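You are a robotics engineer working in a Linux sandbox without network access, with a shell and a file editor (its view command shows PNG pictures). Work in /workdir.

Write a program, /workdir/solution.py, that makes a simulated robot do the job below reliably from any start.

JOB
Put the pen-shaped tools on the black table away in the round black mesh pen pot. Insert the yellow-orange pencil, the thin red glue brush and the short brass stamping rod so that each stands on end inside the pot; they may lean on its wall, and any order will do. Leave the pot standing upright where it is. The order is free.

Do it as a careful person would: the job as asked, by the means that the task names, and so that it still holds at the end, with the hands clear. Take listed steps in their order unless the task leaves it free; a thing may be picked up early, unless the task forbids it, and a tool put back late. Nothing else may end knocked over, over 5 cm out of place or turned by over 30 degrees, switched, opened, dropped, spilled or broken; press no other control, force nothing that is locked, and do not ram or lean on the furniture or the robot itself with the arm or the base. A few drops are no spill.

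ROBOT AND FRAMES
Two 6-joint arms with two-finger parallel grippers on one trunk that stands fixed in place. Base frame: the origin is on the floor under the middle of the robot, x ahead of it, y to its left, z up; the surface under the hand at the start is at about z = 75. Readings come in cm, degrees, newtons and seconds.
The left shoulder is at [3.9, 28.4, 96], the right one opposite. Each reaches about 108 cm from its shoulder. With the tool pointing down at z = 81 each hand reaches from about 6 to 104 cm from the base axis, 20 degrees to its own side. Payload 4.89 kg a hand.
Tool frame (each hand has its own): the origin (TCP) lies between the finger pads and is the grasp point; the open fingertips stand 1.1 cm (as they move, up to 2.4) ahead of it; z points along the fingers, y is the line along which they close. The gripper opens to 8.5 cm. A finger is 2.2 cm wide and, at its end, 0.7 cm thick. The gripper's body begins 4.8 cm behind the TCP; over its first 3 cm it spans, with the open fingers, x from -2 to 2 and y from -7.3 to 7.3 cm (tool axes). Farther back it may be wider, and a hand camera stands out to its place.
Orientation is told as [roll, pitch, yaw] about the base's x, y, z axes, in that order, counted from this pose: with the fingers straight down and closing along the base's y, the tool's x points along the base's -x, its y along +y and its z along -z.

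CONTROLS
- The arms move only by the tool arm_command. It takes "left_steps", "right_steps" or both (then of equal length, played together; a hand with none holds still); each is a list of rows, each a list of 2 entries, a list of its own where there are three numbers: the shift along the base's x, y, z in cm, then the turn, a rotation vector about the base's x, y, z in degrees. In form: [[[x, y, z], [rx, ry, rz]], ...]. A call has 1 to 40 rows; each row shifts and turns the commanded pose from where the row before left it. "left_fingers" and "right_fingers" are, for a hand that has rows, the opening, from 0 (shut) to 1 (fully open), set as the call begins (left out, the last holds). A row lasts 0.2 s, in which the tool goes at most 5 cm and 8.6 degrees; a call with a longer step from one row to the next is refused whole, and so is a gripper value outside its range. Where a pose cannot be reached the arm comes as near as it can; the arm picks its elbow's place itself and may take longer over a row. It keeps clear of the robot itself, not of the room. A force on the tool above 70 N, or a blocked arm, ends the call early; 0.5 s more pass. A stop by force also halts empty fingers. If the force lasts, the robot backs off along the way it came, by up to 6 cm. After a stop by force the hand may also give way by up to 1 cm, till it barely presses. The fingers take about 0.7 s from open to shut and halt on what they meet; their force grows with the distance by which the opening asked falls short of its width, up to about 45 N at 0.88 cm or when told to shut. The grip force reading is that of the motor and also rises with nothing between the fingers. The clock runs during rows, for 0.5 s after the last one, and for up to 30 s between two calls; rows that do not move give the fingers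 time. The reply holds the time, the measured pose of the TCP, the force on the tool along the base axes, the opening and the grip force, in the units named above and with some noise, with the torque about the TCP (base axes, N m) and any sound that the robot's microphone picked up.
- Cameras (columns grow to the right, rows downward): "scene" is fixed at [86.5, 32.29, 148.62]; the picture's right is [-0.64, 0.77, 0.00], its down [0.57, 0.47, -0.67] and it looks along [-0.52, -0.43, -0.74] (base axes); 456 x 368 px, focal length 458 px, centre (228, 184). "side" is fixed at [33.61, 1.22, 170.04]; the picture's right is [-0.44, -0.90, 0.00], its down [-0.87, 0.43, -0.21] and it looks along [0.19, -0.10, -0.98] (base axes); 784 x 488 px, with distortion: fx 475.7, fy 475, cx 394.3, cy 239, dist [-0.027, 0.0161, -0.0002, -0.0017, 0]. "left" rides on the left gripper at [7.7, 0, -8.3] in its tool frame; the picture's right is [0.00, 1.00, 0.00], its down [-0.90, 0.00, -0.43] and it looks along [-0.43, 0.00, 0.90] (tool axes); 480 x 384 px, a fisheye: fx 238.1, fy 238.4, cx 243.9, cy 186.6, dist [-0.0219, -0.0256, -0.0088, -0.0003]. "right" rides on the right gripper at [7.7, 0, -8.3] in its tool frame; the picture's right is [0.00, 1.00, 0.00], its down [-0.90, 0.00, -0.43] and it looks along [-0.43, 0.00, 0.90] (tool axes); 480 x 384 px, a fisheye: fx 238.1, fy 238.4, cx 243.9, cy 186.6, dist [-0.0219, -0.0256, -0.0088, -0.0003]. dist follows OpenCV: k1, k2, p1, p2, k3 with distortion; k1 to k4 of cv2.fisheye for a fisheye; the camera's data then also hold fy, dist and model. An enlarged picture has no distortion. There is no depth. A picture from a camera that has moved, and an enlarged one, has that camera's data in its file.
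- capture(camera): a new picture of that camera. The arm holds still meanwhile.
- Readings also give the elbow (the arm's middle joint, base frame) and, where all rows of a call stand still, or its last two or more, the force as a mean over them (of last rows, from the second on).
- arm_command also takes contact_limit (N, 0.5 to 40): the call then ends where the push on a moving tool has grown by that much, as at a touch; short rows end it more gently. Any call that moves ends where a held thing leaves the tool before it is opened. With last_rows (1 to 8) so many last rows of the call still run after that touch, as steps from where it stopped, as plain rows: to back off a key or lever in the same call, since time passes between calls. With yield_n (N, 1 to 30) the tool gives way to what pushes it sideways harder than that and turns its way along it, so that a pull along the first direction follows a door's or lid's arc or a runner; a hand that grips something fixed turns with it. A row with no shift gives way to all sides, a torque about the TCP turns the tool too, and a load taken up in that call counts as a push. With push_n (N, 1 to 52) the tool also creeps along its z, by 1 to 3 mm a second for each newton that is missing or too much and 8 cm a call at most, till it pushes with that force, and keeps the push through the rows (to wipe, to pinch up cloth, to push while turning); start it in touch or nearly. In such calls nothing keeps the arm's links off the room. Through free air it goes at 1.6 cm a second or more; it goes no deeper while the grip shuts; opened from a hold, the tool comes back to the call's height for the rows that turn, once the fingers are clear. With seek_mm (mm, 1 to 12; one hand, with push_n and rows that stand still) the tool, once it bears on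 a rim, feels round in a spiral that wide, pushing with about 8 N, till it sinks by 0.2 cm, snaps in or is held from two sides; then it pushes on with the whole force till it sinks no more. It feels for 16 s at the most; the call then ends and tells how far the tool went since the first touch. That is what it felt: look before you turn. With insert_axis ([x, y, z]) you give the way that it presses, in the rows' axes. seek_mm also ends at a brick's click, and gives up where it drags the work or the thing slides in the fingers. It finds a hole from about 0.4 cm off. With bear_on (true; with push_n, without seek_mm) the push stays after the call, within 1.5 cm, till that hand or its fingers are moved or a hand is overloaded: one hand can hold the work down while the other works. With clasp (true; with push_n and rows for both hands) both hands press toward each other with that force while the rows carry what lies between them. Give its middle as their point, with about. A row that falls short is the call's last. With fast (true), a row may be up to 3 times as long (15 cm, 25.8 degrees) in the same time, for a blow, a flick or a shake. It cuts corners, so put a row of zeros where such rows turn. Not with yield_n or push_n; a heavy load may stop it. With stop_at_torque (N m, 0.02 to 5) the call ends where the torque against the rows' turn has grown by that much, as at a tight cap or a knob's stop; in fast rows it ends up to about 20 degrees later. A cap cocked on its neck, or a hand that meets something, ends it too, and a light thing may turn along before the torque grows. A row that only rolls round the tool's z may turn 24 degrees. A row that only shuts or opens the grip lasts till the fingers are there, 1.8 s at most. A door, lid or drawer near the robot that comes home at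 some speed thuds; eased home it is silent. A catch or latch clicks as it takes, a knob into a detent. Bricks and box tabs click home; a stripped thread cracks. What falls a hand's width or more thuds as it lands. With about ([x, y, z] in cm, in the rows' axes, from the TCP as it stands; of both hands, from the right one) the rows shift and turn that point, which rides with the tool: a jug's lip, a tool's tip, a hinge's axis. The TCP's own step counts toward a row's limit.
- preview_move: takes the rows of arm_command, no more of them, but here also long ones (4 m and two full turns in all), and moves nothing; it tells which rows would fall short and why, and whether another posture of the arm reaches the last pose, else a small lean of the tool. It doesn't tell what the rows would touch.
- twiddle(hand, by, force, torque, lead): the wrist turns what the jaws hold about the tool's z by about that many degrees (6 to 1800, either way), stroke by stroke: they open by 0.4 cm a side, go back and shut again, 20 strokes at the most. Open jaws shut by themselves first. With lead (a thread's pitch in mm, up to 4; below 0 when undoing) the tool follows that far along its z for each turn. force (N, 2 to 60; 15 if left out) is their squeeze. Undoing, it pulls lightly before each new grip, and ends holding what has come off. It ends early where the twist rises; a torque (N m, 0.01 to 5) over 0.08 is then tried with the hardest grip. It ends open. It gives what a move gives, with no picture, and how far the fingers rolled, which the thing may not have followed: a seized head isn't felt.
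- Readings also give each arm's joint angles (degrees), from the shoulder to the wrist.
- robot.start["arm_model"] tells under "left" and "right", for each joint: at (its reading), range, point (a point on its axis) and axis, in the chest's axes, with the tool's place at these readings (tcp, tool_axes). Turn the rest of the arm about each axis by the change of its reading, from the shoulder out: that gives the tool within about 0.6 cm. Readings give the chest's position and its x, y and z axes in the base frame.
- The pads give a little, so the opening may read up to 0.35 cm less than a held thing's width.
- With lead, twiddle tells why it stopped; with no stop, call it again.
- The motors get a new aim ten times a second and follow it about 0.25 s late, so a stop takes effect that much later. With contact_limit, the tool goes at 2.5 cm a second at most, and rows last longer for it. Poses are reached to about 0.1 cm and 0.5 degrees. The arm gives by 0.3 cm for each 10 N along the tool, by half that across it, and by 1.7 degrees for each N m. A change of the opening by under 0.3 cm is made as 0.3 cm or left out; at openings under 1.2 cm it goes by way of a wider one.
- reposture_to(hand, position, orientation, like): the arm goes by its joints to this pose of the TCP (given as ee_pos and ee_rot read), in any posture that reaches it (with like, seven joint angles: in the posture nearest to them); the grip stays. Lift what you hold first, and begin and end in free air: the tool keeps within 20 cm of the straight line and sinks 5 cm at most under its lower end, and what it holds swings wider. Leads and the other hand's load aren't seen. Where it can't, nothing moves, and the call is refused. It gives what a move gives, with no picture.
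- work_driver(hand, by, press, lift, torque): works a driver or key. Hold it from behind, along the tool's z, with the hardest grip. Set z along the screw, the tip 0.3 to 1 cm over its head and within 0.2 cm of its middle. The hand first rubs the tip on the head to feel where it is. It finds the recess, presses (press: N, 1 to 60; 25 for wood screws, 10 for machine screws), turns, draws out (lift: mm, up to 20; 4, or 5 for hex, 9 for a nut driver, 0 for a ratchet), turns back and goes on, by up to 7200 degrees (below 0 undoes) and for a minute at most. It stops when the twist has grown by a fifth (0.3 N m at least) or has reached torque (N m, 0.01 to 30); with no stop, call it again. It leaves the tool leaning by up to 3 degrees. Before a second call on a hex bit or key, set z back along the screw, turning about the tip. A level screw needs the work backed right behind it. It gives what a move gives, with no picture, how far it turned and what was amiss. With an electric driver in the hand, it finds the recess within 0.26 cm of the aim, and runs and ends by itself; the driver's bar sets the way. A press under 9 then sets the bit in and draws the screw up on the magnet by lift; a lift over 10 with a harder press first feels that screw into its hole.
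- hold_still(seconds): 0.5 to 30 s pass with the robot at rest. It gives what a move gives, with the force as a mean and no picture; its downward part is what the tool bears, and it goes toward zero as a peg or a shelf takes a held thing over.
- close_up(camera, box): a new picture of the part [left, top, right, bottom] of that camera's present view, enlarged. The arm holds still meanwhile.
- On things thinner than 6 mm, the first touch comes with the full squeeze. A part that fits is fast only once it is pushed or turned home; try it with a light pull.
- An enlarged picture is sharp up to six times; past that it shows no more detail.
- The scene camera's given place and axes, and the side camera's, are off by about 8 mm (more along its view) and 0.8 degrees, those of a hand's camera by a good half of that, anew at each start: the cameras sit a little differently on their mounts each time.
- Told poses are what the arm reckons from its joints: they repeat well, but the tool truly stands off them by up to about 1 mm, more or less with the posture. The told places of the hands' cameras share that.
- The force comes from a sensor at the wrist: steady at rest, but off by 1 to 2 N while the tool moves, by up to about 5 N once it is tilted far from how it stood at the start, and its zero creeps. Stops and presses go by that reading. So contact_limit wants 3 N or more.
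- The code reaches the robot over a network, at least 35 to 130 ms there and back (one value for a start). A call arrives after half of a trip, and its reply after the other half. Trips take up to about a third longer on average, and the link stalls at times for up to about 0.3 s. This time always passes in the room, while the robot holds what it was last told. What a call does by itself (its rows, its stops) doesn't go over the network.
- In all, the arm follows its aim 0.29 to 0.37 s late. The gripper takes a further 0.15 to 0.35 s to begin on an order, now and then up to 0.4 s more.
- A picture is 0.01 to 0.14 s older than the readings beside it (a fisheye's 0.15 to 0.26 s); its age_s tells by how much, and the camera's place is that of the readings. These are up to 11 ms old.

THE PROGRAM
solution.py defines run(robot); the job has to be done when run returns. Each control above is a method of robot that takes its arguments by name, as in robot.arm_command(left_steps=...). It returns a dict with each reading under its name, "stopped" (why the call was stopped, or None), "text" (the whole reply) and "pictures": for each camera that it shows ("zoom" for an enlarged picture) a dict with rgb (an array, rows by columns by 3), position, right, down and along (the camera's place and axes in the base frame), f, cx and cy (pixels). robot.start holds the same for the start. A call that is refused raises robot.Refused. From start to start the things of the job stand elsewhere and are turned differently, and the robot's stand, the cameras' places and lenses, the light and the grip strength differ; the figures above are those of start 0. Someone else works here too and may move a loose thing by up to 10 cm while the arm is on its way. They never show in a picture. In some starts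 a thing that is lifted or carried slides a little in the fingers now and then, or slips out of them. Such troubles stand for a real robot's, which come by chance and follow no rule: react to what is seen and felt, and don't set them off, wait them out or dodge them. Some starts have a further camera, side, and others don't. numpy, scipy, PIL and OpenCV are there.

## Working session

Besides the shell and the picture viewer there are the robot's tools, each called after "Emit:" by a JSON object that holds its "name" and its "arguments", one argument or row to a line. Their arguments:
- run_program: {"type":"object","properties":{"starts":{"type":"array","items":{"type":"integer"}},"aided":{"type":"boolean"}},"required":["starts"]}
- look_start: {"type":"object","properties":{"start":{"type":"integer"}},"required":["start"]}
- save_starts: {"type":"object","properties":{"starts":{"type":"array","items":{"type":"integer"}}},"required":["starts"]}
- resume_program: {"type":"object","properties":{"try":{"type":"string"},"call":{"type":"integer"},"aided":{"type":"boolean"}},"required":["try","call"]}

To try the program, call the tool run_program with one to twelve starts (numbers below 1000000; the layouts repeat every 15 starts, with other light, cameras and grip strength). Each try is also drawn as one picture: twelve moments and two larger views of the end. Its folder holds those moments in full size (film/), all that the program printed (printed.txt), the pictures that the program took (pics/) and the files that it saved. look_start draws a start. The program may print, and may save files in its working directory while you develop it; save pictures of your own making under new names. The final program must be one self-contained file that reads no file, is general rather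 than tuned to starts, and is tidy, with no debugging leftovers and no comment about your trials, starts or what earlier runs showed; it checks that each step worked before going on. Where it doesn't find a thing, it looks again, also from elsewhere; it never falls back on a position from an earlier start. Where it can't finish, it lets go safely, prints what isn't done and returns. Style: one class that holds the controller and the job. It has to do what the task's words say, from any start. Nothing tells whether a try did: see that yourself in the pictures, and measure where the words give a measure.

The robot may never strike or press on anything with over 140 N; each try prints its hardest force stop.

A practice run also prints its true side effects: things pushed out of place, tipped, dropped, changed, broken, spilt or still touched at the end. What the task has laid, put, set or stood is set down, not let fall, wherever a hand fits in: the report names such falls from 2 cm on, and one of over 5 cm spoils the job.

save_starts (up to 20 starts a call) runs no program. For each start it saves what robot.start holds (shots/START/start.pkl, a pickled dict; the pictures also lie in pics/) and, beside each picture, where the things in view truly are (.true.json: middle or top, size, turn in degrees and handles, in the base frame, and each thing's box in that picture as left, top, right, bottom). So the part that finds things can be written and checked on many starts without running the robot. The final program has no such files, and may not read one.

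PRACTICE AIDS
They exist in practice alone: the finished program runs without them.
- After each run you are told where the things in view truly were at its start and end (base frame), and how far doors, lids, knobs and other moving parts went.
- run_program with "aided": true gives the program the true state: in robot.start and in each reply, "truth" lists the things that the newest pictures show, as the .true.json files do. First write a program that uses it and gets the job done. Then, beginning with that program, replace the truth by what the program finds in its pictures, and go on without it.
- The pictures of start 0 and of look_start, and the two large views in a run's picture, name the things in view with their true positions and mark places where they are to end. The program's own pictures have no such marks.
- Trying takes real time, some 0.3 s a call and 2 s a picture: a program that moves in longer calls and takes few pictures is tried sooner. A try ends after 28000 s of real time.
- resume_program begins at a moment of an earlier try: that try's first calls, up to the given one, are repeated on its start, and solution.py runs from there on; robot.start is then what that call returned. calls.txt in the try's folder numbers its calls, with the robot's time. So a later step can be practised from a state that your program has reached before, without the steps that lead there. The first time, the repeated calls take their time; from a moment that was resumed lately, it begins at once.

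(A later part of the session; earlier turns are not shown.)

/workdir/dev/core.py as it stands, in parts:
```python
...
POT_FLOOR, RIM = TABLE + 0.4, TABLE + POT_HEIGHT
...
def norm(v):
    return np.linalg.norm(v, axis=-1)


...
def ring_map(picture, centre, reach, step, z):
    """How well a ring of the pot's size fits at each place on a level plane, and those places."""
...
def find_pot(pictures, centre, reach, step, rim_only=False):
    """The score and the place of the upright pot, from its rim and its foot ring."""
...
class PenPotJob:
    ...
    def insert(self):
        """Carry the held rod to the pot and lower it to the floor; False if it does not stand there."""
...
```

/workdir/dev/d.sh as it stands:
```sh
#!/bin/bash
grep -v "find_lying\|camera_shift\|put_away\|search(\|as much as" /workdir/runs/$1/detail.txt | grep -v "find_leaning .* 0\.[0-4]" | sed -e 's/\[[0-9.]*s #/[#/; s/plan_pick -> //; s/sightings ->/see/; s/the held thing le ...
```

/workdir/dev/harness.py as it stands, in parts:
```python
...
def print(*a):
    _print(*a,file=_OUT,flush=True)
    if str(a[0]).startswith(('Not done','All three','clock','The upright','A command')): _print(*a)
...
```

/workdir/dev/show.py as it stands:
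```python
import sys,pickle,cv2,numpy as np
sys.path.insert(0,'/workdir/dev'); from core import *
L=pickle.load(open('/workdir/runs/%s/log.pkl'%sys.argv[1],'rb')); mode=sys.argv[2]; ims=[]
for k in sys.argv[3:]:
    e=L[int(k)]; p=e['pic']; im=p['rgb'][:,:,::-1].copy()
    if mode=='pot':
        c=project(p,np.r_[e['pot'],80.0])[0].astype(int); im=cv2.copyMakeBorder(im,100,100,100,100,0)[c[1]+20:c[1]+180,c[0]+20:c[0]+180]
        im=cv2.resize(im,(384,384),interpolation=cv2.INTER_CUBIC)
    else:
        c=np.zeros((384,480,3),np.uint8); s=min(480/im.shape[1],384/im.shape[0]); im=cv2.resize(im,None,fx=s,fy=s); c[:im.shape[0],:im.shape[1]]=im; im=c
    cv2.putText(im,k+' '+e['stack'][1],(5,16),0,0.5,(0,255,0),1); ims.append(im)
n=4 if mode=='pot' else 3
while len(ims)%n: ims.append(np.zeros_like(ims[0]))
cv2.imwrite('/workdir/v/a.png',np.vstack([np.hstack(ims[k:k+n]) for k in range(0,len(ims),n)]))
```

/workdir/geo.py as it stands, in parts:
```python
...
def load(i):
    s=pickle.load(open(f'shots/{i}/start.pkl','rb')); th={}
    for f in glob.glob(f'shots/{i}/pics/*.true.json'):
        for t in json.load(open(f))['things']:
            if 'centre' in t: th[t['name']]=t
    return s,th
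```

```bash
cd /workdir && for i in 8 9 10 11; do echo == $i; dev/d.sh 008_start$i "insert\|leaning\|check_pot\|STOP\|!!" 150; done
```

```text
== 8
  46.4 check_pot() -> True pot [0.0,0.1] gap 0.95 off(tool) [-0.3,0.1,0.1] z [87.0, 97.0] vs [86.9,96.7] [#8]
  57.8 insert() -> True yaw -34 gap 0.95 foot [1.0,-0.6,-0.1] [#8]
        find_leaning brass rod 0.98 [[71.5,-2.3,75.4],[72.8,-3.4,85.2]] true [72.3, -2.9, 80.4] LEAN 11
  91.2 check_pot() -> True pot [0.1,0.7] gap 0.85 off(tool) [0.5,-0.1,0.3] z [86.3, 103.8] vs [86.9,104.3] [#13]
 101.3 insert() -> True yaw 62 gap 0.85 foot [0.5,1.0,0.6] [#13]
        find_leaning pencil 0.95 [[71.1,-0.1,75.4],[72.1,2.3,92.8]] true [71.5, 1.1, 84.1] LEAN 8
 132.5 check_pot() -> True pot [0.5,0.4] gap 0.65 off(tool) [0.2,-0.0,0.1] z [86.5, 103.5] vs [86.9,103.6] [#18]
 143.2 insert() -> True yaw 32 gap 0.65 foot [-0.5,-0.3,0.3] [#18]
        find_leaning pencil 0.93 [[71.1,0.0,75.4],[71.9,2.4,92.8]] true [71.4, 1.2, 84.1] LEAN 8
        find_leaning brush 0.89 [[70.6,-1.3,75.4],[75.1,1.3,91.6]] true [72.5, -0.2, 83.5] LEAN 14
== 9
  43.6 check_pot() -> True pot [-0.0,-0.3] gap 1.01 off(tool) [-0.0,0.1,0.0] z [86.8, 96.8] vs [86.9,96.7] [#8]
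  54.6 insert() -> True yaw -46 gap 1.01 foot [0.8,-0.8,0.1] [#8]
        find_leaning brass rod 0.98 [[59.1,-12.5,75.4],[60.4,-13.7,85.2]] true [59.7, -12.9, 80.4] LEAN 11
  94.4 check_pot() -> True pot [0.3,0.1] gap 0.84 off(tool) [-0.3,-0.1,0.1] z [87.1, 104.6] vs [86.9,104.3] [#15]
 105.9 insert() -> True yaw 30 gap 0.84 foot [1.0,0.6,-0.2] [#15]
        find_leaning pencil 0.95 [[59.9,-10.5,75.4],[61.7,-9.4,92.9]] true [60.9, -9.7, 84.1] LEAN 8
 136.6 check_pot() -> True pot [0.0,0.2] gap 0.92 off(tool) [-0.1,-0.0,-0.0] z [86.9, 103.9] vs [86.9,103.7] [#20]
 147.7 insert() -> True yaw 76 gap 0.92 foot [-0.6,0.8,0.0] [#20]
        find_leaning pencil 0.90 [[60.0,-10.4,75.4],[61.7,-9.2,92.9]] true [60.9, -9.7, 84.1] LEAN 8
        find_leaning brush 0.92 [[57.0,-14.4,75.4],[59.6,-5.4,89.6]] true [58.3, -9.9, 82.5] LEAN 34
== 10
  45.4 check_pot() -> True pot [0.2,-0.0] gap 0.97 off(tool) [-0.5,-0.0,-0.0] z [87.2, 97.2] vs [86.9,96.8] [#8]
  57.2 insert() -> True yaw -16 gap 0.97 foot [1.1,-0.3,-0.3] [#8]
        find_leaning pencil 0.73 [[85.5,19.5,75.4],[87.4,19.0,92.9]] true [80.6, 0.6, 75.4] LEAN 89
        find_leaning brass rod 0.98 [[85.5,19.4,75.4],[86.8,19.2,85.3]] true [86.1, 19.1, 80.4] LEAN 11
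  86.1 send ->  STOP rows 50 {} | stopped in row 7 (left hand): DROP gap 0.00 at [73.2,3.6,82.1,77.9,-21.8] [#13]
  86.1 insert() -> False yaw 78 gap 0.00 foot [-12.7,-27.5,4.5] [#13]
 115.7 check_pot() -> True pot [0.1,0.1] gap 0.84 off(tool) [0.2,0.0,0.1] z [86.6, 104.1] vs [87.0,104.3] [#17]
 126.5 insert() -> True yaw 53 gap 0.84 foot [0.7,0.9,0.3] [#17]
        find_leaning pencil 0.94 [[82.7,18.3,75.4],[87.8,24.4,91.1]] true [84.9, 21.0, 82.8] LEAN 34
 168.5 check_pot() -> True pot [-0.0,0.2] gap 0.57 off(tool) [0.1,0.0,0.1] z [86.7, 103.7] vs [86.9,103.7] [#22]
 179.2 insert() -> True yaw 84 gap 0.57 foot [-0.7,1.0,0.1] [#22]
        find_leaning pencil 0.94 [[82.5,18.3,75.4],[87.6,24.3,91.1]] true [84.9, 21.0, 82.8] LEAN 34
        find_leaning brush 0.87 [[82.8,21.4,75.4],[83.4,24.5,92.1]] true [83.1, 22.7, 83.8] LEAN 8
== 11
  40.7 send ->  STOP rows 24 {} | stopped in row 13 (right hand): DROP gap 0.00 at [80.4,-2.2,90.3,-11.5,10.9] [#7]
  40.7 insert() -> False yaw -12 gap 0.00 foot [-9.4,14.6,6.8] [#7]
  71.3 check_pot() -> True pot [-0.0,0.1] gap 0.97 off(tool) [-0.4,-0.0,0.1] z [87.1, 97.2] vs [87.1,96.9] [#12]
  73.7 send ->  STOP rows 7 {'gap': None} | stopped in row 7 (right hand): DROP gap 0.00 at [85.6,-15.6,96.4,18.6,44.9] [#12]
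  73.7 travel([85.5,-15.6,96.5,18.4,45.0]) -> False !! at [85.6,-15.6,96.4,18.6,44.9] [#12]
  73.7 insert() -> False yaw 19 gap 0.00 foot [1.1,0.3,11.6] [#12]
        find_leaning brass rod 0.96 [[87.9,-14.5,75.4],[82.7,-17.8,83.3]] true [85.3, -16.1, 79.5] LEAN 39
 103.7 send ->  STOP rows 34 {} | stopped in row 25 (right hand): DROP gap 0.00 at [78.1,-6.8,95.6,37.7,44.7] [#16]
 103.7 insert() -> False yaw 38 gap 0.00 foot [-8.9,7.4,8.9] [#16]
        find_leaning brass rod 0.97 [[87.9,-14.5,75.4],[82.7,-17.8,83.3]] true [85.3, -16.1, 79.5] LEAN 39
 140.8 check_pot() -> True pot [0.6,0.2] gap 0.84 off(tool) [-0.1,0.0,0.1] z [86.9, 104.4] vs [87.0,104.4] [#21]
 151.4 insert() -> True yaw 24 gap 0.84 foot [-0.1,1.7,0.0] [#21]
        find_leaning pencil 0.94 [[81.8,-15.0,75.4],[91.3,-17.2,90.1]] true [86.6, -15.9, 82.6] LEAN 33
 189.1 check_pot() -> False pot [-0.0,-0.1] gap 0.56 off(tool) [0.1,0.1,0.2] z [86.7, 103.6] vs [86.9,103.7] [#26]
 189.1 insert() -> False yaw 18 gap 0.56 foot [0.1,1.7,11.5] [#26]
        find_leaning pencil 0.91 [[82.2,-14.8,75.4],[90.6,-17.3,90.7]] true [86.6, -15.9, 82.6] LEAN 33
        find_leaning pencil 0.93 [[82.0,-14.7,75.4],[90.7,-17.2,90.5]] true [86.6, -15.9, 82.6] LEAN 33
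 245.2 check_pot() -> False pot [-0.0,0.0] gap 0.56 off(tool) [0.1,0.0,0.3] z [86.6, 103.6] vs [86.9,103.7] [#37]
 245.2 insert() -> False yaw 18 gap 0.56 foot [0.1,1.7,11.5] [#37]
        find_leaning pencil 0.92 [[82.1,-14.7,75.4],[90.7,-17.2,90.5]] true [86.6, -15.9, 82.6] LEAN 33
        find_leaning pencil 0.92 [[82.0,-14.7,75.4],[90.7,-17.2,90.5]] true [86.6, -15.9, 82.6] LEAN 33
 301.1 check_pot() -> False pot [-0.0,0.0] gap 0.56 off(tool) [0.1,0.1,0.2] z [86.6, 103.6] vs [86.9,103.7] [#48]
 301.1 insert() -> False yaw 18 gap 0.56 foot [0.0,1.8,11.5] [#48]
        find_leaning pencil 0.94 [[81.9,-14.7,75.4],[90.8,-17.2,90.4]] true [86.6, -15.9, 82.6] LEAN 33
        find_leaning pencil 0.91 [[82.1,-14.8,75.4],[90.6,-17.2,90.6]] true [86.6, -15.9, 82.6] LEAN 33
 356.9 check_pot() -> False pot [-0.0,0.0] gap 0.56 off(tool) [0.2,0.0,0.1] z [86.7, 103.6] vs [86.9,103.7] [#59]
 356.9 insert() -> False yaw 19 gap 0.56 foot [0.2,1.8,11.5] [#59]
        find_leaning pencil 0.92 [[82.1,-14.7,75.4],[90.6,-17.2,90.6]] true [86.6, -15.9, 82.6] LEAN 33
        find_leaning pencil 0.92 [[82.0,-14.7,75.4],[90.6,-17.2,90.6]] true [86.6, -15.9, 82.6] LEAN 33
 412.7 check_pot() -> False pot [-0.0,0.0] gap 0.56 off(tool) [0.1,0.0,0.0] z [86.8, 103.7] vs [86.9,103.7] [#70]
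 412.7 insert() -> False yaw 18 gap 0.56 foot [0.1,1.7,11.5] [#70]
        find_leaning pencil 0.93 [[82.1,-14.8,75.4],[90.8,-17.3,90.5]] true [86.6, -15.9, 82.6] LEAN 33
        find_leaning pencil 0.93 [[82.0,-14.7,75.4],[90.7,-17.2,90.5]] true [86.6, -15.9, 82.6] LEAN 33
 468.8 check_pot() -> False pot [-0.0,0.0] gap 0.56 off(tool) [0.0,0.1,0.3] z [86.6, 103.6] vs [86.9,103.7] [#81]
 468.8 insert() -> False yaw 18 gap 0.56 foot [0.1,1.7,11.5] [#81]
        find_leaning pencil 0.92 [[82.1,-14.7,75.4],[90.6,-17.2,90.6]] true [86.6, -15.9, 82.6] LEAN 33
        find_leaning pencil 0.94 [[82.0,-14.7,75.4],[90.7,-17.2,90.5]] true [86.6, -15.9, 82.6] LEAN 33
 525.3 check_pot() -> False pot [-0.0,0.0] gap 0.56 off(tool) [0.2,0.1,0.1] z [86.6, 103.6] vs [86.9,103.7] [#92]
 525.3 insert() -> False yaw 17 gap 0.56 foot [0.1,1.7,11.5] [#92]
        find_leaning pencil 0.91 [[82.1,-14.7,75.4],[90.8,-17.2,90.5]] true [86.6, -15.9, 82.6] LEAN 33
        find_leaning pencil 0.92 [[82.1,-14.7,75.4],[90.7,-17.2,90.5]] true [86.6, -15.9, 82.6] LEAN 33
 578.6 send ->  STOP rows 24 {} | stopped in row 5 (right hand): DROP gap 0.00 at [63.9,-36.0,82.0,54.6,-22.0] [#102]
 578.6 insert() -> False yaw 55 gap 0.00 foot [-28.2,-30.3,4.5] [#102]
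 604.3 check_pot() -> False pot [-0.0,0.0] gap 0.56 off(tool) [0.2,0.0,0.2] z [86.5, 103.5] vs [86.9,103.7] [#106]
 604.3 insert() -> False yaw 19 gap 0.56 foot [0.1,1.6,11.5] [#106]
        find_leaning pencil 0.92 [[82.0,-14.7,75.4],[90.7,-17.2,90.5]] true [86.6, -15.9, 82.6] LEAN 33
        find_leaning pencil 0.92 [[82.0,-14.7,75.4],[90.7,-17.2,90.5]] true [86.6, -15.9, 82.6] LEAN 33
 660.3 check_pot() -> False pot [-0.0,0.0] gap 0.56 off(tool) [0.1,0.1,0.1] z [86.7, 103.7] vs [86.9,103.7] [#117]
 660.3 insert() -> False yaw 18 gap 0.56 foot [0.1,1.7,11.5] [#117]
        find_leaning pencil 0.92 [[82.1,-14.7,75.4],[90.7,-17.2,90.5]] true [86.6, -15.9, 82.6] LEAN 33
        find_leaning pencil 0.92 [[82.1,-14.8,75.4],[90.7,-17.2,90.6]] true [86.6, -15.9, 82.6] LEAN 33
 713.1 send ->  STOP rows 23 {} | stopped in row 7 (right hand): DROP gap 0.00 at [65.5,-32.4,83.5,50.7,-15.7] [#127]
 713.1 insert() -> False yaw 51 gap 0.00 foot [-27.2,-25.9,4.6] [#127]
 741.8 send ->  STOP rows 34 {} | stopped in row 34 (right hand): DROP gap 0.00 at [85.0,-13.9,99.4,18.7,59.1] [#130]
 741.8 insert() -> False yaw 19 gap 0.00 foot [0.2,1.9,11.5] [#130]
        find_leaning pencil 0.92 [[82.0,-14.8,75.4],[90.7,-17.3,90.5]] true [86.6, -15.9, 82.6] LEAN 33
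 782.8 check_pot() -> False pot [-0.1,0.0] gap 0.80 off(tool) [0.3,-0.0,0.2] z [86.6, 103.6] vs [87.0,103.8] [#135]
 782.8 insert() -> False yaw 9 gap 0.80 foot [0.3,1.6,11.6] [#135]
 788.0 send ->  STOP rows 31 {'gap': None} | stopped in row 22 (left hand): DROP gap 0.00 at [71.4,-12.8,96.0,-125.3,-7.8] [#135]
 788.0 travel([72.6,-15.6,82.5,-153.2,-22.0]) -> False !! at [71.4,-12.8,96.0,-125.3,-7.8] [#135]
        find_leaning pencil 0.92 [[81.8,-14.9,75.4],[91.3,-17.0,90.0]] true [86.6, -15.9, 82.6] LEAN 33
        find_leaning pencil 0.92 [[81.7,-14.9,75.4],[91.3,-17.1,89.9]] true [86.6, -15.9, 82.6] LEAN 33
 851.7 check_pot() -> False pot [-0.0,-0.1] gap 0.80 off(tool) [-0.0,-0.0,-0.0] z [86.9, 103.9] vs [87.0,103.8] [#143]
 851.7 insert() -> False yaw 18 gap 0.80 foot [0.1,1.7,11.6] [#143]
        find_leaning pencil 0.91 [[82.0,-14.7,75.4],[90.7,-17.2,90.5]] true [86.6, -15.9, 82.6] LEAN 33
 896.0 check_pot() -> False pot [-0.0,0.0] gap 0.80 off(tool) [0.0,0.0,0.1] z [86.8, 103.8] vs [87.0,103.8] [#148]
 896.0 insert() -> False yaw 18 gap 0.80 foot [0.1,1.7,11.6] [#148]
        find_leaning pencil 0.92 [[82.1,-14.7,75.4],[90.6,-17.2,90.6]] true [86.6, -15.9, 82.6] LEAN 33
 939.5 check_pot() -> False pot [-0.0,0.0] gap 0.80 off(tool) [-0.0,0.0,0.0] z [86.9, 103.9] vs [87.0,103.8] [#153]
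 939.5 insert() -> False yaw 19 gap 0.80 foot [0.1,1.6,11.6] [#153]
        find_leaning pencil 0.95 [[82.0,-14.7,75.4],[90.7,-17.2,90.5]] true [86.6, -15.9, 82.6] LEAN 33
```

```bash
cd /workdir && cat > dev/t_hover.py <<'E'
import sys,pickle,glob; sys.path.insert(0,'/workdir/dev')
from core import *
ims=[]
for f in sorted(glob.glob('/workdir/runs/%s/log.pkl'%sys.argv[1])):
    L=pickle.load(open(f,'rb')); o=''
    for k,e in enumerate(L):
        if 'check_pot' in e['stack'] and 'pen pot' in e['truth'] and k<60:
            t=np.array(e['truth']['pen pot']['centre'][:2]); p=e['pic']
            rim,pl=ring_map(p,t,12.0,0.1,RIM-0.2); near=norm(pl-t)<1.0
            s,q=find_pot([p],t,2.5,0.1,rim_only=True)
            o+=' #%d %.2f(%.1f)/%.2f'%(k,2*rim[near].max(),norm(q-t),2*rim[norm(pl-t)>2.5].max())
    print(f.split('/')[-2],o)
E
python3 dev/t_hover.py '00[78]_*'; python3 dev/show.py 008_start11 full 12 21 26 135; cp v/a.png v/b.png
```

```text
007_start0  #8 0.93(0.1)/0.34 #13 0.98(0.1)/0.31 #18 0.65(0.2)/0.34
007_start2  #12 0.84(0.3)/0.37 #19 0.97(0.4)/0.39 #24 0.63(0.3)/0.55
007_start3  #12 0.91(0.4)/0.49 #17 0.84(0.2)/0.36 #22 0.55(0.3)/0.38
007_start4  #8 0.93(0.3)/0.35 #15 0.95(0.3)/0.29 #20 0.41(0.3)/0.37
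007_start5  #8 0.71(0.2)/0.38 #13 0.87(0.2)/0.29 #18 0.48(0.2)/0.54
007_start6  #8 0.98(0.3)/0.48 #23 0.77(0.3)/0.34 #47 0.67(0.4)/0.43 #56 0.58(0.5)/0.37
007_start7  #8 0.87(0.3)/0.38 #13 0.91(0.5)/0.40 #18 0.67(0.5)/0.49
008_start10  #8 1.02(0.3)/0.36 #17 0.54(0.2)/0.34 #22 0.41(0.2)/0.46
008_start11  #12 1.02(0.1)/1.16 #21 0.42(0.6)/0.64 #26 0.36(0.3)/0.85 #37 0.37(0.2)/0.88 #48 0.38(0.2)/0.87 #59 0.35(0.2)/0.86
008_start8  #8 0.98(0.1)/0.36 #13 0.59(0.7)/0.44 #18 0.55(0.6)/0.41
008_start9  #8 0.98(0.3)/0.39 #15 0.68(0.3)/0.28 #20 0.58(0.2)/0.31
```

View /workdir/v/b.png

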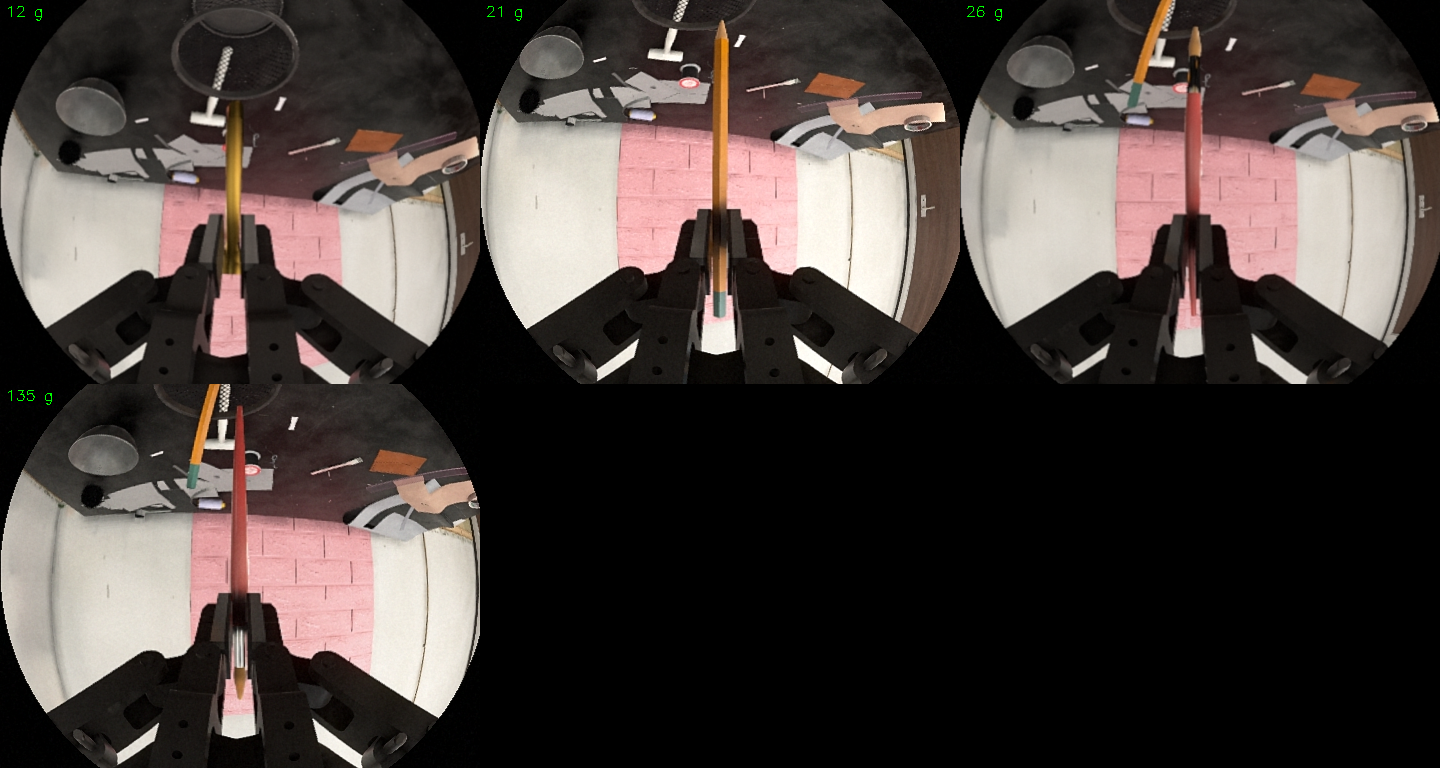

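```bash
cd /workdir; wc -l dev/core.py dev/harness.py; sed -n 1,420p dev/core.py
```

```text
  853 dev/core.py
   79 dev/harness.py
  932 total
"""Stand the pencil, the glue brush and the brass stamping rod in the mesh pen pot.

Each tool is pinched near one end, carried low, raised upright beside the pot,
lowered until its foot meets the pot's floor, let go and looked for in the pot.

Units are cm, degrees and newtons, in the base frame unless noted. A hand's pose is
[x, y, z, yaw, pitch]: yaw is the way it faces, pitch how far its fingers are raised
from straight down. A rod is the pair of a tool's end points.
"""
from itertools import product

import cv2
import numpy as np
from scipy.signal import fftconvolve
from scipy.spatial.transform import Rotation

TABLE = 75.0
WORK_CENTRE, WORK_REACH = (68.0, 0.0), (32.0, 58.0)
WALL_GAP = 11.5                 # from the table's right edge to the wall
FREE_DEPTH = 42.0               # other things lie farther than this from the front edge
POT_OUTER, POT_RING, POT_INNER, POT_HEIGHT = 4.0, 3.85, 3.55, 9.8
POT_FLOOR, RIM = TABLE + 0.4, TABLE + POT_HEIGHT
ROD = 0.45                      # radius of the tools

YELLOW, RED, TEAL, PALE = range(4)
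# parts: where each colour ends, counted from the end that is best put down (upside_down: the cost if not);
# holds: distances from the foot at which it may be pinched, the best first; gaps: of fingers that hold it;
# least: the score that tells it from the other tools.
# The short rod goes in first, while the pot's mouth is free for the fingers.
TOOLS = {
    "brass rod": dict(length=10.0, body=YELLOW, parts=((10.0, YELLOW),), upside_down=0.0,
                      holds=(8.6, 9.0), gaps=(0.88, 1.35), least=0.76),
    "pencil": dict(length=17.6, body=YELLOW, parts=((1.3, TEAL), (17.6, YELLOW)), upside_down=0.15,
                   holds=(11.0, 12.5, 14.0, 15.5), gaps=(0.5, 1.1), least=0.78),
    "brush": dict(length=17.0, body=RED, parts=((13.0, RED), (15.0, PALE), (17.0, YELLOW)), upside_down=0.9,
                  holds=(10.8, 12.0, 14.0), gaps=(0.25, 1.25), least=0.62),
}
LONG_FIRST = ("pencil", "brush", "brass rod")   # a piece of the pencil looks like the brass rod
SURE = 0.82                     # the score at which any sighting is believed

FULL_GAP, PICK_GAPS, RELEASE_GAP = 8.52, (3.0, 2.0), 1.8
FINGER_TIP, FINGER_HALF = 2.38, 1.1             # tool frame, fingers nearly shut
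CAMERA = np.array([7.7, 0.0, -8.3])             # tool frame
SIGHT = np.array([-0.18, 0.0, 0.98])            # a line of sight that is free of the fingers
TILTS = (22.0, 30.0, 36.0, 14.0)                # of the fingers against the rod's normal
LEAN = 9.0                      # of a rod as it goes into the pot
CARRY = 4.8                     # height above the table at which a rod is carried
HOVER = POT_HEIGHT + 1.8

UP = np.array([0.0, 0.0, 1.0])
RISE = np.array([0.0, 0.0, 1.0, 0.0, 0.0])
PARK = {"left": np.array([42.0, 42.0, 104.0, 0.0, 0.0]),
        "right": np.array([38.0, -29.0, 104.0, 0.0, 0.0])}
STATIONS = ((60.0, 22.0), (60.0, -26.0), (80.0, -30.0), (80.0, 0.0), (78.0, 32.0), (52.0, 0.0), (56.0, 46.0))
STILL = [[0.0, 0.0, 0.0], [0.0, 0.0, 0.0]]


# ---------------------------------------------------------------- geometry

def norm(v):
    return np.linalg.norm(v, axis=-1)


def unit(v):
    return v / (norm(v)[..., None] + 1e-12)


def ramp(value, low, high):
    return np.clip((value - low) / (high - low), 0.0, 1.0)


def grid(*ranges):
    return np.stack(np.meshgrid(*ranges, indexing="ij"), -1)


def heading(yaw):
    a = np.radians(yaw)
    return np.stack([np.cos(a), np.sin(a), np.zeros_like(a)], -1)


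def bearing(v):
    return np.degrees(np.arctan2(v[..., 1], v[..., 0]))


def wrap(angle):
    return (angle + 180.0) % 360.0 - 180.0


def axes(pose):
    """The tool's x, y and z axes, as columns."""
    ahead, pitch = heading(pose[..., 3]), np.radians(pose[..., 4])[..., None]
    return np.stack([-np.cos(pitch) * ahead - np.sin(pitch) * UP, np.cross(UP, ahead),
                     np.sin(pitch) * ahead - np.cos(pitch) * UP], -1)


def to_base(pose, points):
    return pose[..., None, :3] + np.einsum("...ij,kj->...ki", axes(pose), points)


def pose_for(tool_point, place, yaw, pitch):
    """The pose that brings a point of the tool frame to a place."""
    pose = np.stack(np.broadcast_arrays(0.0, 0.0, 0.0, yaw, pitch), -1)
    pose[..., :3] = place - axes(pose) @ tool_point
    return pose


def at_least(pose, z):
    return pose + RISE * max(z - pose[2], 0.0)


def along(points, step, turn=7.0):
    """Poses a row of motion apart on straight lines through the points, and one more to settle."""
    legs = [np.linspace(a, b, 1 + int(np.ceil(max(norm((b - a)[:3]) / step, norm((b - a)[3:]) / turn))))[1:]
            for a, b in zip(points, points[1:])]
    return np.vstack(legs + [points[-1]])


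def rod_distance(points, rod):
    run = rod[1] - rod[0]
    share = np.clip((points - rod[0]) @ run / (run @ run), 0.0, 1.0)
    return norm(points - rod[0] - share[..., None] * run)


def lies(rod):
    return rod[:, 2].max() < TABLE + 2.0


def hand_balls(gap):
    """Balls [x, y, z, radius] in the tool frame that cover fingers, gripper and camera."""
    g = gap / 2
    half = [(0.55, g + 0.35, 1.85, 0.6), (-0.55, g + 0.35, 1.85, 0.6), (0.55, g + 0.35, 0.8, 0.65),
            (-0.55, g + 0.35, 0.8, 0.65), (0, g + 0.4, -0.4, 1.15), (0, g + 1.0, -1.8, 1.45),
            (0, g + 2.2, -3.0, 1.3), (0, g / 2 + 4.2, -5.0, 1.1), (0, g / 3 + 5.3, -7.0, 1.1),
            (0, 1.8, -4.8, 2.1), (0, 2.5, -8.0, 2.8)]
    middle = [(0, 0, -11, 4.2), (0, 0, -15, 4.5), (0, 0, -19.5, 4.5), (8.4, 0, -9.8, 3.2), (5.5, 0, -12.5, 2.2)]
    return np.array([(x, s * y, z, r) for x, y, z, r in half for s in (1, -1)] + middle)


def pinched(name, tilt, hold):
    """The pinched point and the rod in the tool frame, with the fingertips down at the table."""
    t = np.radians(tilt)
    footward, upward = np.array([np.cos(t), 0, np.sin(t)]), np.array([np.sin(t), 0, -np.cos(t)])
    point = np.array([-FINGER_HALF, 0, FINGER_TIP]) + ROD * (upward + footward / np.tan(2 * t))
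    return point, point + np.outer([hold, hold - TOOLS[name]["length"]], footward)


# ---------------------------------------------------------------- pictures

def project(picture, points):
    """The pixels of points, and whether they are in view."""
    d = points - picture["position"]
    x, y, z = d @ picture["right"], d @ picture["down"], d @ picture["along"]
    if picture.get("model") == "fisheye":
        r = np.hypot(x, y) + 1e-9
        angle = np.arctan2(r, z)
        k = angle * np.polyval([*picture["dist"][::-1], 1.0], angle ** 2) / r
        u, v, seen = x * k, y * k, angle < 1.02
    else:
        k1, k2, p1, p2, k3 = picture.get("dist", np.zeros(5))
        u, v = x / np.maximum(z, 1.0), y / np.maximum(z, 1.0)
        r2 = u * u + v * v
        k = 1 + r2 * (k1 + r2 * (k2 + r2 * k3))
        u, v = (u * k + 2 * p1 * u * v + p2 * (r2 + 2 * u * u), v * k + 2 * p2 * u * v + p1 * (r2 + 2 * v * v))
        seen = (z > 1.0) & (r2 < 2.0)
    pixels = np.stack([picture["cx"] + picture["f"] * u, picture["cy"] + picture.get("fy", picture["f"]) * v], -1)
    return pixels, seen & ((pixels >= 0) & (pixels < np.array(picture["rgb"].shape[1::-1]))).all(-1)


def sample(picture, image, points):
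    """The values of an image, of the picture's size, at a two-dimensional array of points."""
    pixels, seen = project(picture, points)
    parts = np.array_split(pixels.astype(np.float32), 1 + len(pixels) // 30000)
    return np.concatenate([cv2.remap(image, p, None, cv2.INTER_LINEAR, borderMode=cv2.BORDER_REPLICATE)
                           for p in parts]), seen


def top_view(picture, centre, reach, step, z):
    """The picture as it falls on a level plane: the points, their colours, which are in view."""
    low, high = np.subtract(centre, reach), np.add(centre, reach)
    points = grid(np.arange(low[0], high[0], step), np.arange(low[1], high[1], step), [z])[:, :, 0]
    pixels_per_step = step * picture["f"] / norm(points.mean((0, 1)) - picture["position"])
    smooth = cv2.GaussianBlur(picture["rgb"].astype(np.float32), (0, 0), 0.4 * max(pixels_per_step, 1.0))
    return (points, *sample(picture, smooth, points))


def camera_shift(picture, tcp, frame, gap):
    """Where a hand camera sits off its told place (tool frame), from the open fingers' bright sides."""
    width, back, front = 0.66, -2.65, 0.75
    edges = [(y, z, s, 0) for y, s in ((0, 1), (width, -1)) for z in np.linspace(back + 0.2, front - 0.3, 7)]
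    edges += [(y, z, 0, s) for z, s in ((back, 1), (front, -1)) for y in np.linspace(0.15, width - 0.15, 3)]
    outline = np.array([(FINGER_HALF, s * (gap / 2 + y), z) for y, z, _, _ in edges for s in (1, -1)])
    inward = np.array([(0, s * dy, 1.5 * dz) for _, _, dy, dz in edges for s in (1, -1)])
    grey = np.log(cv2.GaussianBlur(picture["rgb"].astype(np.float32).mean(2), (0, 0), 0.7) + 10)
    shift = np.zeros(3)
    for reach, count, depth in ((2.2, 25, 0.2), (0.36, 13, 0.1), (0.08, 9, 0.06)):
        shifts = shift + grid(*[np.linspace(-reach, reach, count)] * 3).reshape(-1, 1, 3)
        inner, outer = (sample(picture, grey, tcp + (outline + s * depth * inward - shifts) @ frame.T)[0]
                        for s in (1, -1))
        score = np.tanh((inner - outer) / 0.5).mean(1)
        shift = shifts[score.argmax(), 0]
    return shift, score.max()


def table_edge(pictures, centre, reach, axis):
    """Where the black table begins along a base axis; None if no edge shows."""
    steps = 0.0
    for picture in pictures:
        points, rgb, seen = top_view(picture, centre, reach, 0.25, TABLE)
        bright = np.moveaxis(np.log(np.maximum(2 * rgb[..., 0] - rgb[..., 2], 0) + 10), axis, 0)
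        seen = np.moveaxis(seen, axis, 0)
        steps = steps + (np.tanh((bright[:-4] - bright[4:]) / 0.3) * (seen[:-4] & seen[4:])).mean(1)
    steps = np.convolve(steps, np.ones(4) / 4, "same")
    return points[0, 0, axis] + 0.25 * (steps.argmax() + 2) if steps.max() > 0.4 else None


def colours(rgb, width):
    """How much each pixel looks like a yellow, red, teal or pale thing narrower than the width."""
    disc = cv2.getStructuringElement(cv2.MORPH_ELLIPSE, (int(width) | 1,) * 2)
    ground = cv2.morphologyEx(cv2.GaussianBlur(rgb, (0, 0), width / 20), cv2.MORPH_OPEN, disc)
    r, g, b = np.moveaxis(cv2.GaussianBlur(rgb, (0, 0), width / 25) - ground, -1, 0)
    warm = ramp(r - b, 12, 36) * ramp((r - b) / np.maximum(r, 1), 0.15, 0.3)
    yellow = ramp((g - b) / np.maximum(r - b, 1), 0.22, 0.42)
    teal = ramp(g - r, 2, 14) * ramp(g, 10, 30)
    pale = ramp(np.minimum(g, b), 20, 50) * (1 - warm)
    return np.dstack([warm * yellow, warm * (1 - yellow), teal, pale]).astype(np.float32)


def tints(rgb):
    """The same colours by their tint against the surroundings: brass in the pot is dark but keeps its tint."""
    ground = cv2.medianBlur(rgb, 71).astype(np.float32)
    r, g, b = np.moveaxis(np.log((cv2.GaussianBlur(rgb.astype(np.float32), (0, 0), 1.0) + 15) / (ground + 15)), -1, 0)
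    warm = ramp(r - b, 0.13, 0.3)
    yellow = ramp((g - b) / np.maximum(r - b, 0.01), 0.33, 0.53)
    pale = ramp(np.minimum(g, b), 0.3, 0.6) * (1 - warm)
    maps = np.dstack([warm * yellow, warm * (1 - yellow), ramp(g - r, 0.05, 0.2), pale])
    return cv2.GaussianBlur(maps.astype(np.float32), (0, 0), 1.2)


def covered(picture, rods):
    """The pixels that these rods take up."""
    mask = np.zeros(picture["rgb"].shape[:2], np.float32)
    for rod in rods:
        points = np.linspace(*rod, 40)
        for point, pixel, seen in zip(points, *project(picture, points)):
            if seen:
                radius = 0.8 * picture["f"] / norm(point - picture["position"])
                cv2.circle(mask, tuple(int(round(p)) for p in pixel), int(np.ceil(radius)), 1.0, -1)
    return mask


def pattern(name, places):
    """Weights of the colours at places along a tool: its own colours count for it, its body's elsewhere against."""
    tool = TOOLS[name]
    weights = np.zeros((len(places), 4))
    on = (places >= 0) & (places < tool["length"])
    weights[:, tool["body"]] = np.where(on, -0.5, -2.0)
    ends, kinds = zip(*tool["parts"])
    weights[on, np.take(kinds, np.searchsorted(ends, places[on], "right"))] = 1.0
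    return weights / on.sum()


def fit_profile(name, places, profile, seen):
    """The best fit of a tool to the colours along a line: its score and the places of its ends."""
    tool, margin = TOOLS[name], 1.5
    weights = pattern(name, np.arange(-margin, tool["length"] + margin, places[1] - places[0]))
    fits = []
    for way in (1, -1):
        fit = sum(np.correlate((profile[:, c] * seen)[::way], weights[:, c], "valid") for c in range(4))
        fit += 0.6 * np.correlate(1.0 - seen[::way], np.minimum(weights[:, tool["body"]], 0), "valid")
        first = places[::way][np.flatnonzero(fit > fit.max() - 0.004)].mean() + way * margin
        fits.append((fit.max(), first, first + way * tool["length"]))
    return max(fits)


def streaks(mask, xy, step):
    """The middles and directions of the straight streaks in a mask."""
    lines = cv2.HoughLinesP(mask.astype(np.uint8), 1, np.pi / 180, int(3 / step),
                            minLineLength=4 / step, maxLineGap=0.8 / step)
    dots, found = xy[mask], []
    for v0, u0, v1, u1 in [] if lines is None else lines[:, 0]:
        a, b = xy[u0, v0], xy[u1, v1]
        middle, way = (a + b) / 2, unit(b - a)
        for growth in (0, 2, 5, 8):
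            off = dots - middle
            near = dots[(np.abs(off @ [-way[1], way[0]]) < 0.8) & (np.abs(off @ way) < min(norm(b - a) / 2 + growth, 10))]
            if len(near) >= 5:
                middle, way = near.mean(0), np.linalg.eigh(np.cov(near.T))[1][:, 1]
        if not any(norm(middle - m) < 1.5 and abs(way @ w) > 0.999 for m, w in found):
            found.append((middle, way))
    return found


def find_lying(picture, centre, reach, step, known):
    """For each tool, the sightings (score, rod) of it lying on the table, but for the known rods."""
    points, rgb, seen = top_view(picture, centre, reach, step, TABLE + ROD)
    free = 1.0 - sample(picture, covered(picture, known), points)[0]
    maps = colours(rgb, 2.2 / step) * (seen * free)[..., None]
    places, sightings = np.arange(-22.0, 22.0, 0.1), {name: [] for name in TOOLS}
    for colour in (YELLOW, RED):
        for middle, way in streaks(maps[..., colour] > 0.5, points[..., :2], step):
            band = middle + places[:, None, None] * way + np.outer([-0.12, 0, 0.12], [-way[1], way[0]])
            cells = ((band - points[0, 0, :2]) / step)[..., ::-1].astype(np.float32)
            profile = cv2.remap(maps, cells, None, cv2.INTER_LINEAR).max(1)
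            in_view = cv2.remap(seen.astype(np.float32), cells, None, cv2.INTER_LINEAR).min(1)
            for name in (n for n in TOOLS if TOOLS[n]["body"] == colour):
                score, *ends = fit_profile(name, places, profile, in_view)
                sightings[name].append((score, np.c_[middle + np.outer(ends, way), [TABLE + ROD] * 2]))
    return sightings


def find_leaning(pictures, maps, name, pot, outside):
    """The best fit (score, rod) of a tool that stands in the pot or, if allowed, leans on it from outside."""
    length, body = TOOLS[name]["length"], TOOLS[name]["body"]
    places = np.arange(0.4, length, 0.8)
    weights = np.stack([pattern(name, places), pattern(name, length - places)])
    of_body = weights[..., body] > 0
    weights[..., YELLOW + RED - body] += 0.45 * weights[..., body] * of_body    # another tool may cross it
    weights[~of_body] *= 0.4
    weights /= weights[0].max(-1).sum()

    def fit(stands):
        """Scores, sizes in the pictures and rods for stands [foot x, foot y, x and y where the rod rests]."""
        run = stands[:, 2:] - stands[:, :2]
        rise = np.sqrt(np.clip(length ** 2 - norm(run) ** 2, 1.0, (POT_HEIGHT - 0.5) ** 2))
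        foot, way = np.c_[stands[:, :2], np.full(len(run), POT_FLOOR)], unit(np.c_[run, rise])
        rods = np.stack([foot, foot + length * way], 1)
        views = [sample(picture, image, foot[:, None] + places[:, None] * way[:, None])
                 for picture, image in zip(pictures, maps)]
        shown = np.array([values * seen[..., None] for values, seen in views])
        scores = np.einsum("npc,wpc->nw", 0.7 * shown.mean(0) + 0.3 * shown.min(0), weights).max(1)
        return scores, sum(norm(np.diff(project(picture, rods)[0], axis=1))[:, 0] for picture in pictures), rods

    disc = grid(*[np.arange(-3.3, 3.4, 0.6)] * 2).reshape(-1, 2)
    disc = disc[norm(disc) < POT_INNER]
    stands = [np.c_[np.repeat(disc, len(disc), 0), np.tile(disc, (len(disc), 1))]]
    if outside:
        far, way, off = grid(np.arange(6.0, length + 1.5, 0.8), np.arange(0, 360, 4.0), np.arange(-36, 37, 9.0)).reshape(-1, 3).T
        stands.append(np.c_[far[:, None] * heading(way)[:, :2], (POT_OUTER + ROD) * heading(way + off)[:, :2]])
    stands = np.vstack(stands) + np.tile(pot, 2)
    scores, sizes, _ = fit(stands)
    stand = stands[((scores - scores.max() + 0.3) * sizes).argmax()]     # a rod seen end-on fits any blob
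    scores, sizes, rods = fit(stand + grid(*[np.linspace(-0.75, 0.75, 7)] * 4).reshape(-1, 4))
    scores = np.where(sizes > 0.85 * sizes[len(sizes) // 2], scores, 0.0)
    return scores.max(), rods[scores > scores.max() - 0.015].mean(0)


def ring_map(picture, centre, reach, step, z):
    """How well a ring of the pot's size fits at each place on a level plane, and those places."""
    n = int((POT_RING + 1.0) / step)
    points, rgb, seen = top_view(picture, centre, np.add(reach, n * step), step, z)
    gx, gy = np.gradient(cv2.GaussianBlur(np.log(rgb.mean(2) + 12), (0, 0), 0.7), step)
    slope = gx + 1j * gy
    edges = slope ** 2 / (np.abs(slope) ** 2 + 0.25) * cv2.erode(seen.astype(np.uint8), np.ones((5, 5)))
    spokes = grid(*[np.arange(-n, n + 1) * step] * 2) @ [1, 1j]
    ring = np.exp(-0.5 * ((np.abs(spokes) - POT_RING) / 0.22) ** 2)
    kernel = ring * np.exp(-2j * np.angle(spokes)) / ring.sum()
    return fftconvolve(edges, kernel, "valid").real, points[n:-n, n:-n, :2]


def find_pot(pictures, centre, reach, step, rim_only=False):
    """The score and the place of the upright pot, from its rim and its foot ring."""
    score = 0.0
    for picture in pictures:
        rim, places = ring_map(picture, centre, reach, step, RIM - 0.2)
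        foot = rim if rim_only else ring_map(picture, centre, reach, step, TABLE + 0.5)[0]
        score = score + (np.minimum(rim, foot) + (rim + foot) / 2) / len(pictures)
    peak = places.reshape(-1, 2)[score.argmax()]
    weight = np.maximum(score - 0.5 * score.max(), 1e-9) * (norm(places - peak) < 0.9)
    return score.max(), np.tensordot(weight, places, 2) / weight.sum()


# ---------------------------------------------------------------- the job

class PenPotJob:
    """One arm works at a time; the other waits at its parking pose."""

    def __init__(self, robot):
        self.robot, self.state = robot, robot.start
        self.links = {side: self.measure_arm(side) for side in PARK}
        self.shift = {side: np.zeros(3) for side in PARK}   # of the hand cameras
        self.side = "left"                                  # the working arm
        self.front, self.right = 42.0, -46.0                # the table's edges, until they are measured
        self.pot = None
        self.loose, self.potted = {}, {}                    # rods by name
        self.held = None                                    # the rod in the hand, tool frame
        self.taken_at = None                                # the pose at which it was pinched

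    # ---- the arms

    def measure_arm(self, side):
        model, chest = self.robot.start["arm_model"][side], self.robot.start["chest position"]
        point, tcp = np.add(model["point"], chest), np.add(model["tcp"], chest)
        normal, tool_z = np.array(model["axis"][1]), np.array(model["tool_axes"])[:, 2]
        hand = (tcp - point[5]) @ tool_z
        return dict(base=point[0], offset=(point[5] - point[0]) @ normal, hand=hand,
                    upper=norm(np.cross(point[3] - point[1], normal)),
                    fore=norm(np.cross(point[4] - point[3], normal)),
                    wrist=norm(tcp - hand * tool_z - point[5]))

    def azimuth(self, side, pose):
        """The way the arm's first joint faces."""
        link = self.links[side]
        to_wrist = pose[..., :3] - link["hand"] * axes(pose)[..., 2] - link["base"]
        return bearing(to_wrist) - np.degrees(np.arcsin(np.clip(link["offset"] / norm(to_wrist[..., :2]), -1, 1)))

    def unwind(self, side, pose):
        """The same pose with the yaw that leaves the wrist least twisted."""
        pose, azimuth = np.array(pose, float), self.azimuth(side, pose)
        pose[..., 3] = azimuth + wrap(pose[..., 3] - azimuth)
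        return pose

    def body(self, side, pose, balls):
        """Centres and radii of the hand's balls and of balls that cover the arm, and the reach to spare."""
        link, frame, azimuth = self.links[side], axes(pose), self.azimuth(side, pose)
        outward, across = heading(azimuth), heading(azimuth + 90)
        wrist_axis = unit(np.cross(frame[..., 2], across))
        third = pose[..., :3] - link["hand"] * frame[..., 2]
        second = third - link["wrist"] * wrist_axis
        first = second - link["offset"] * across
        stretch = first - link["base"]
```

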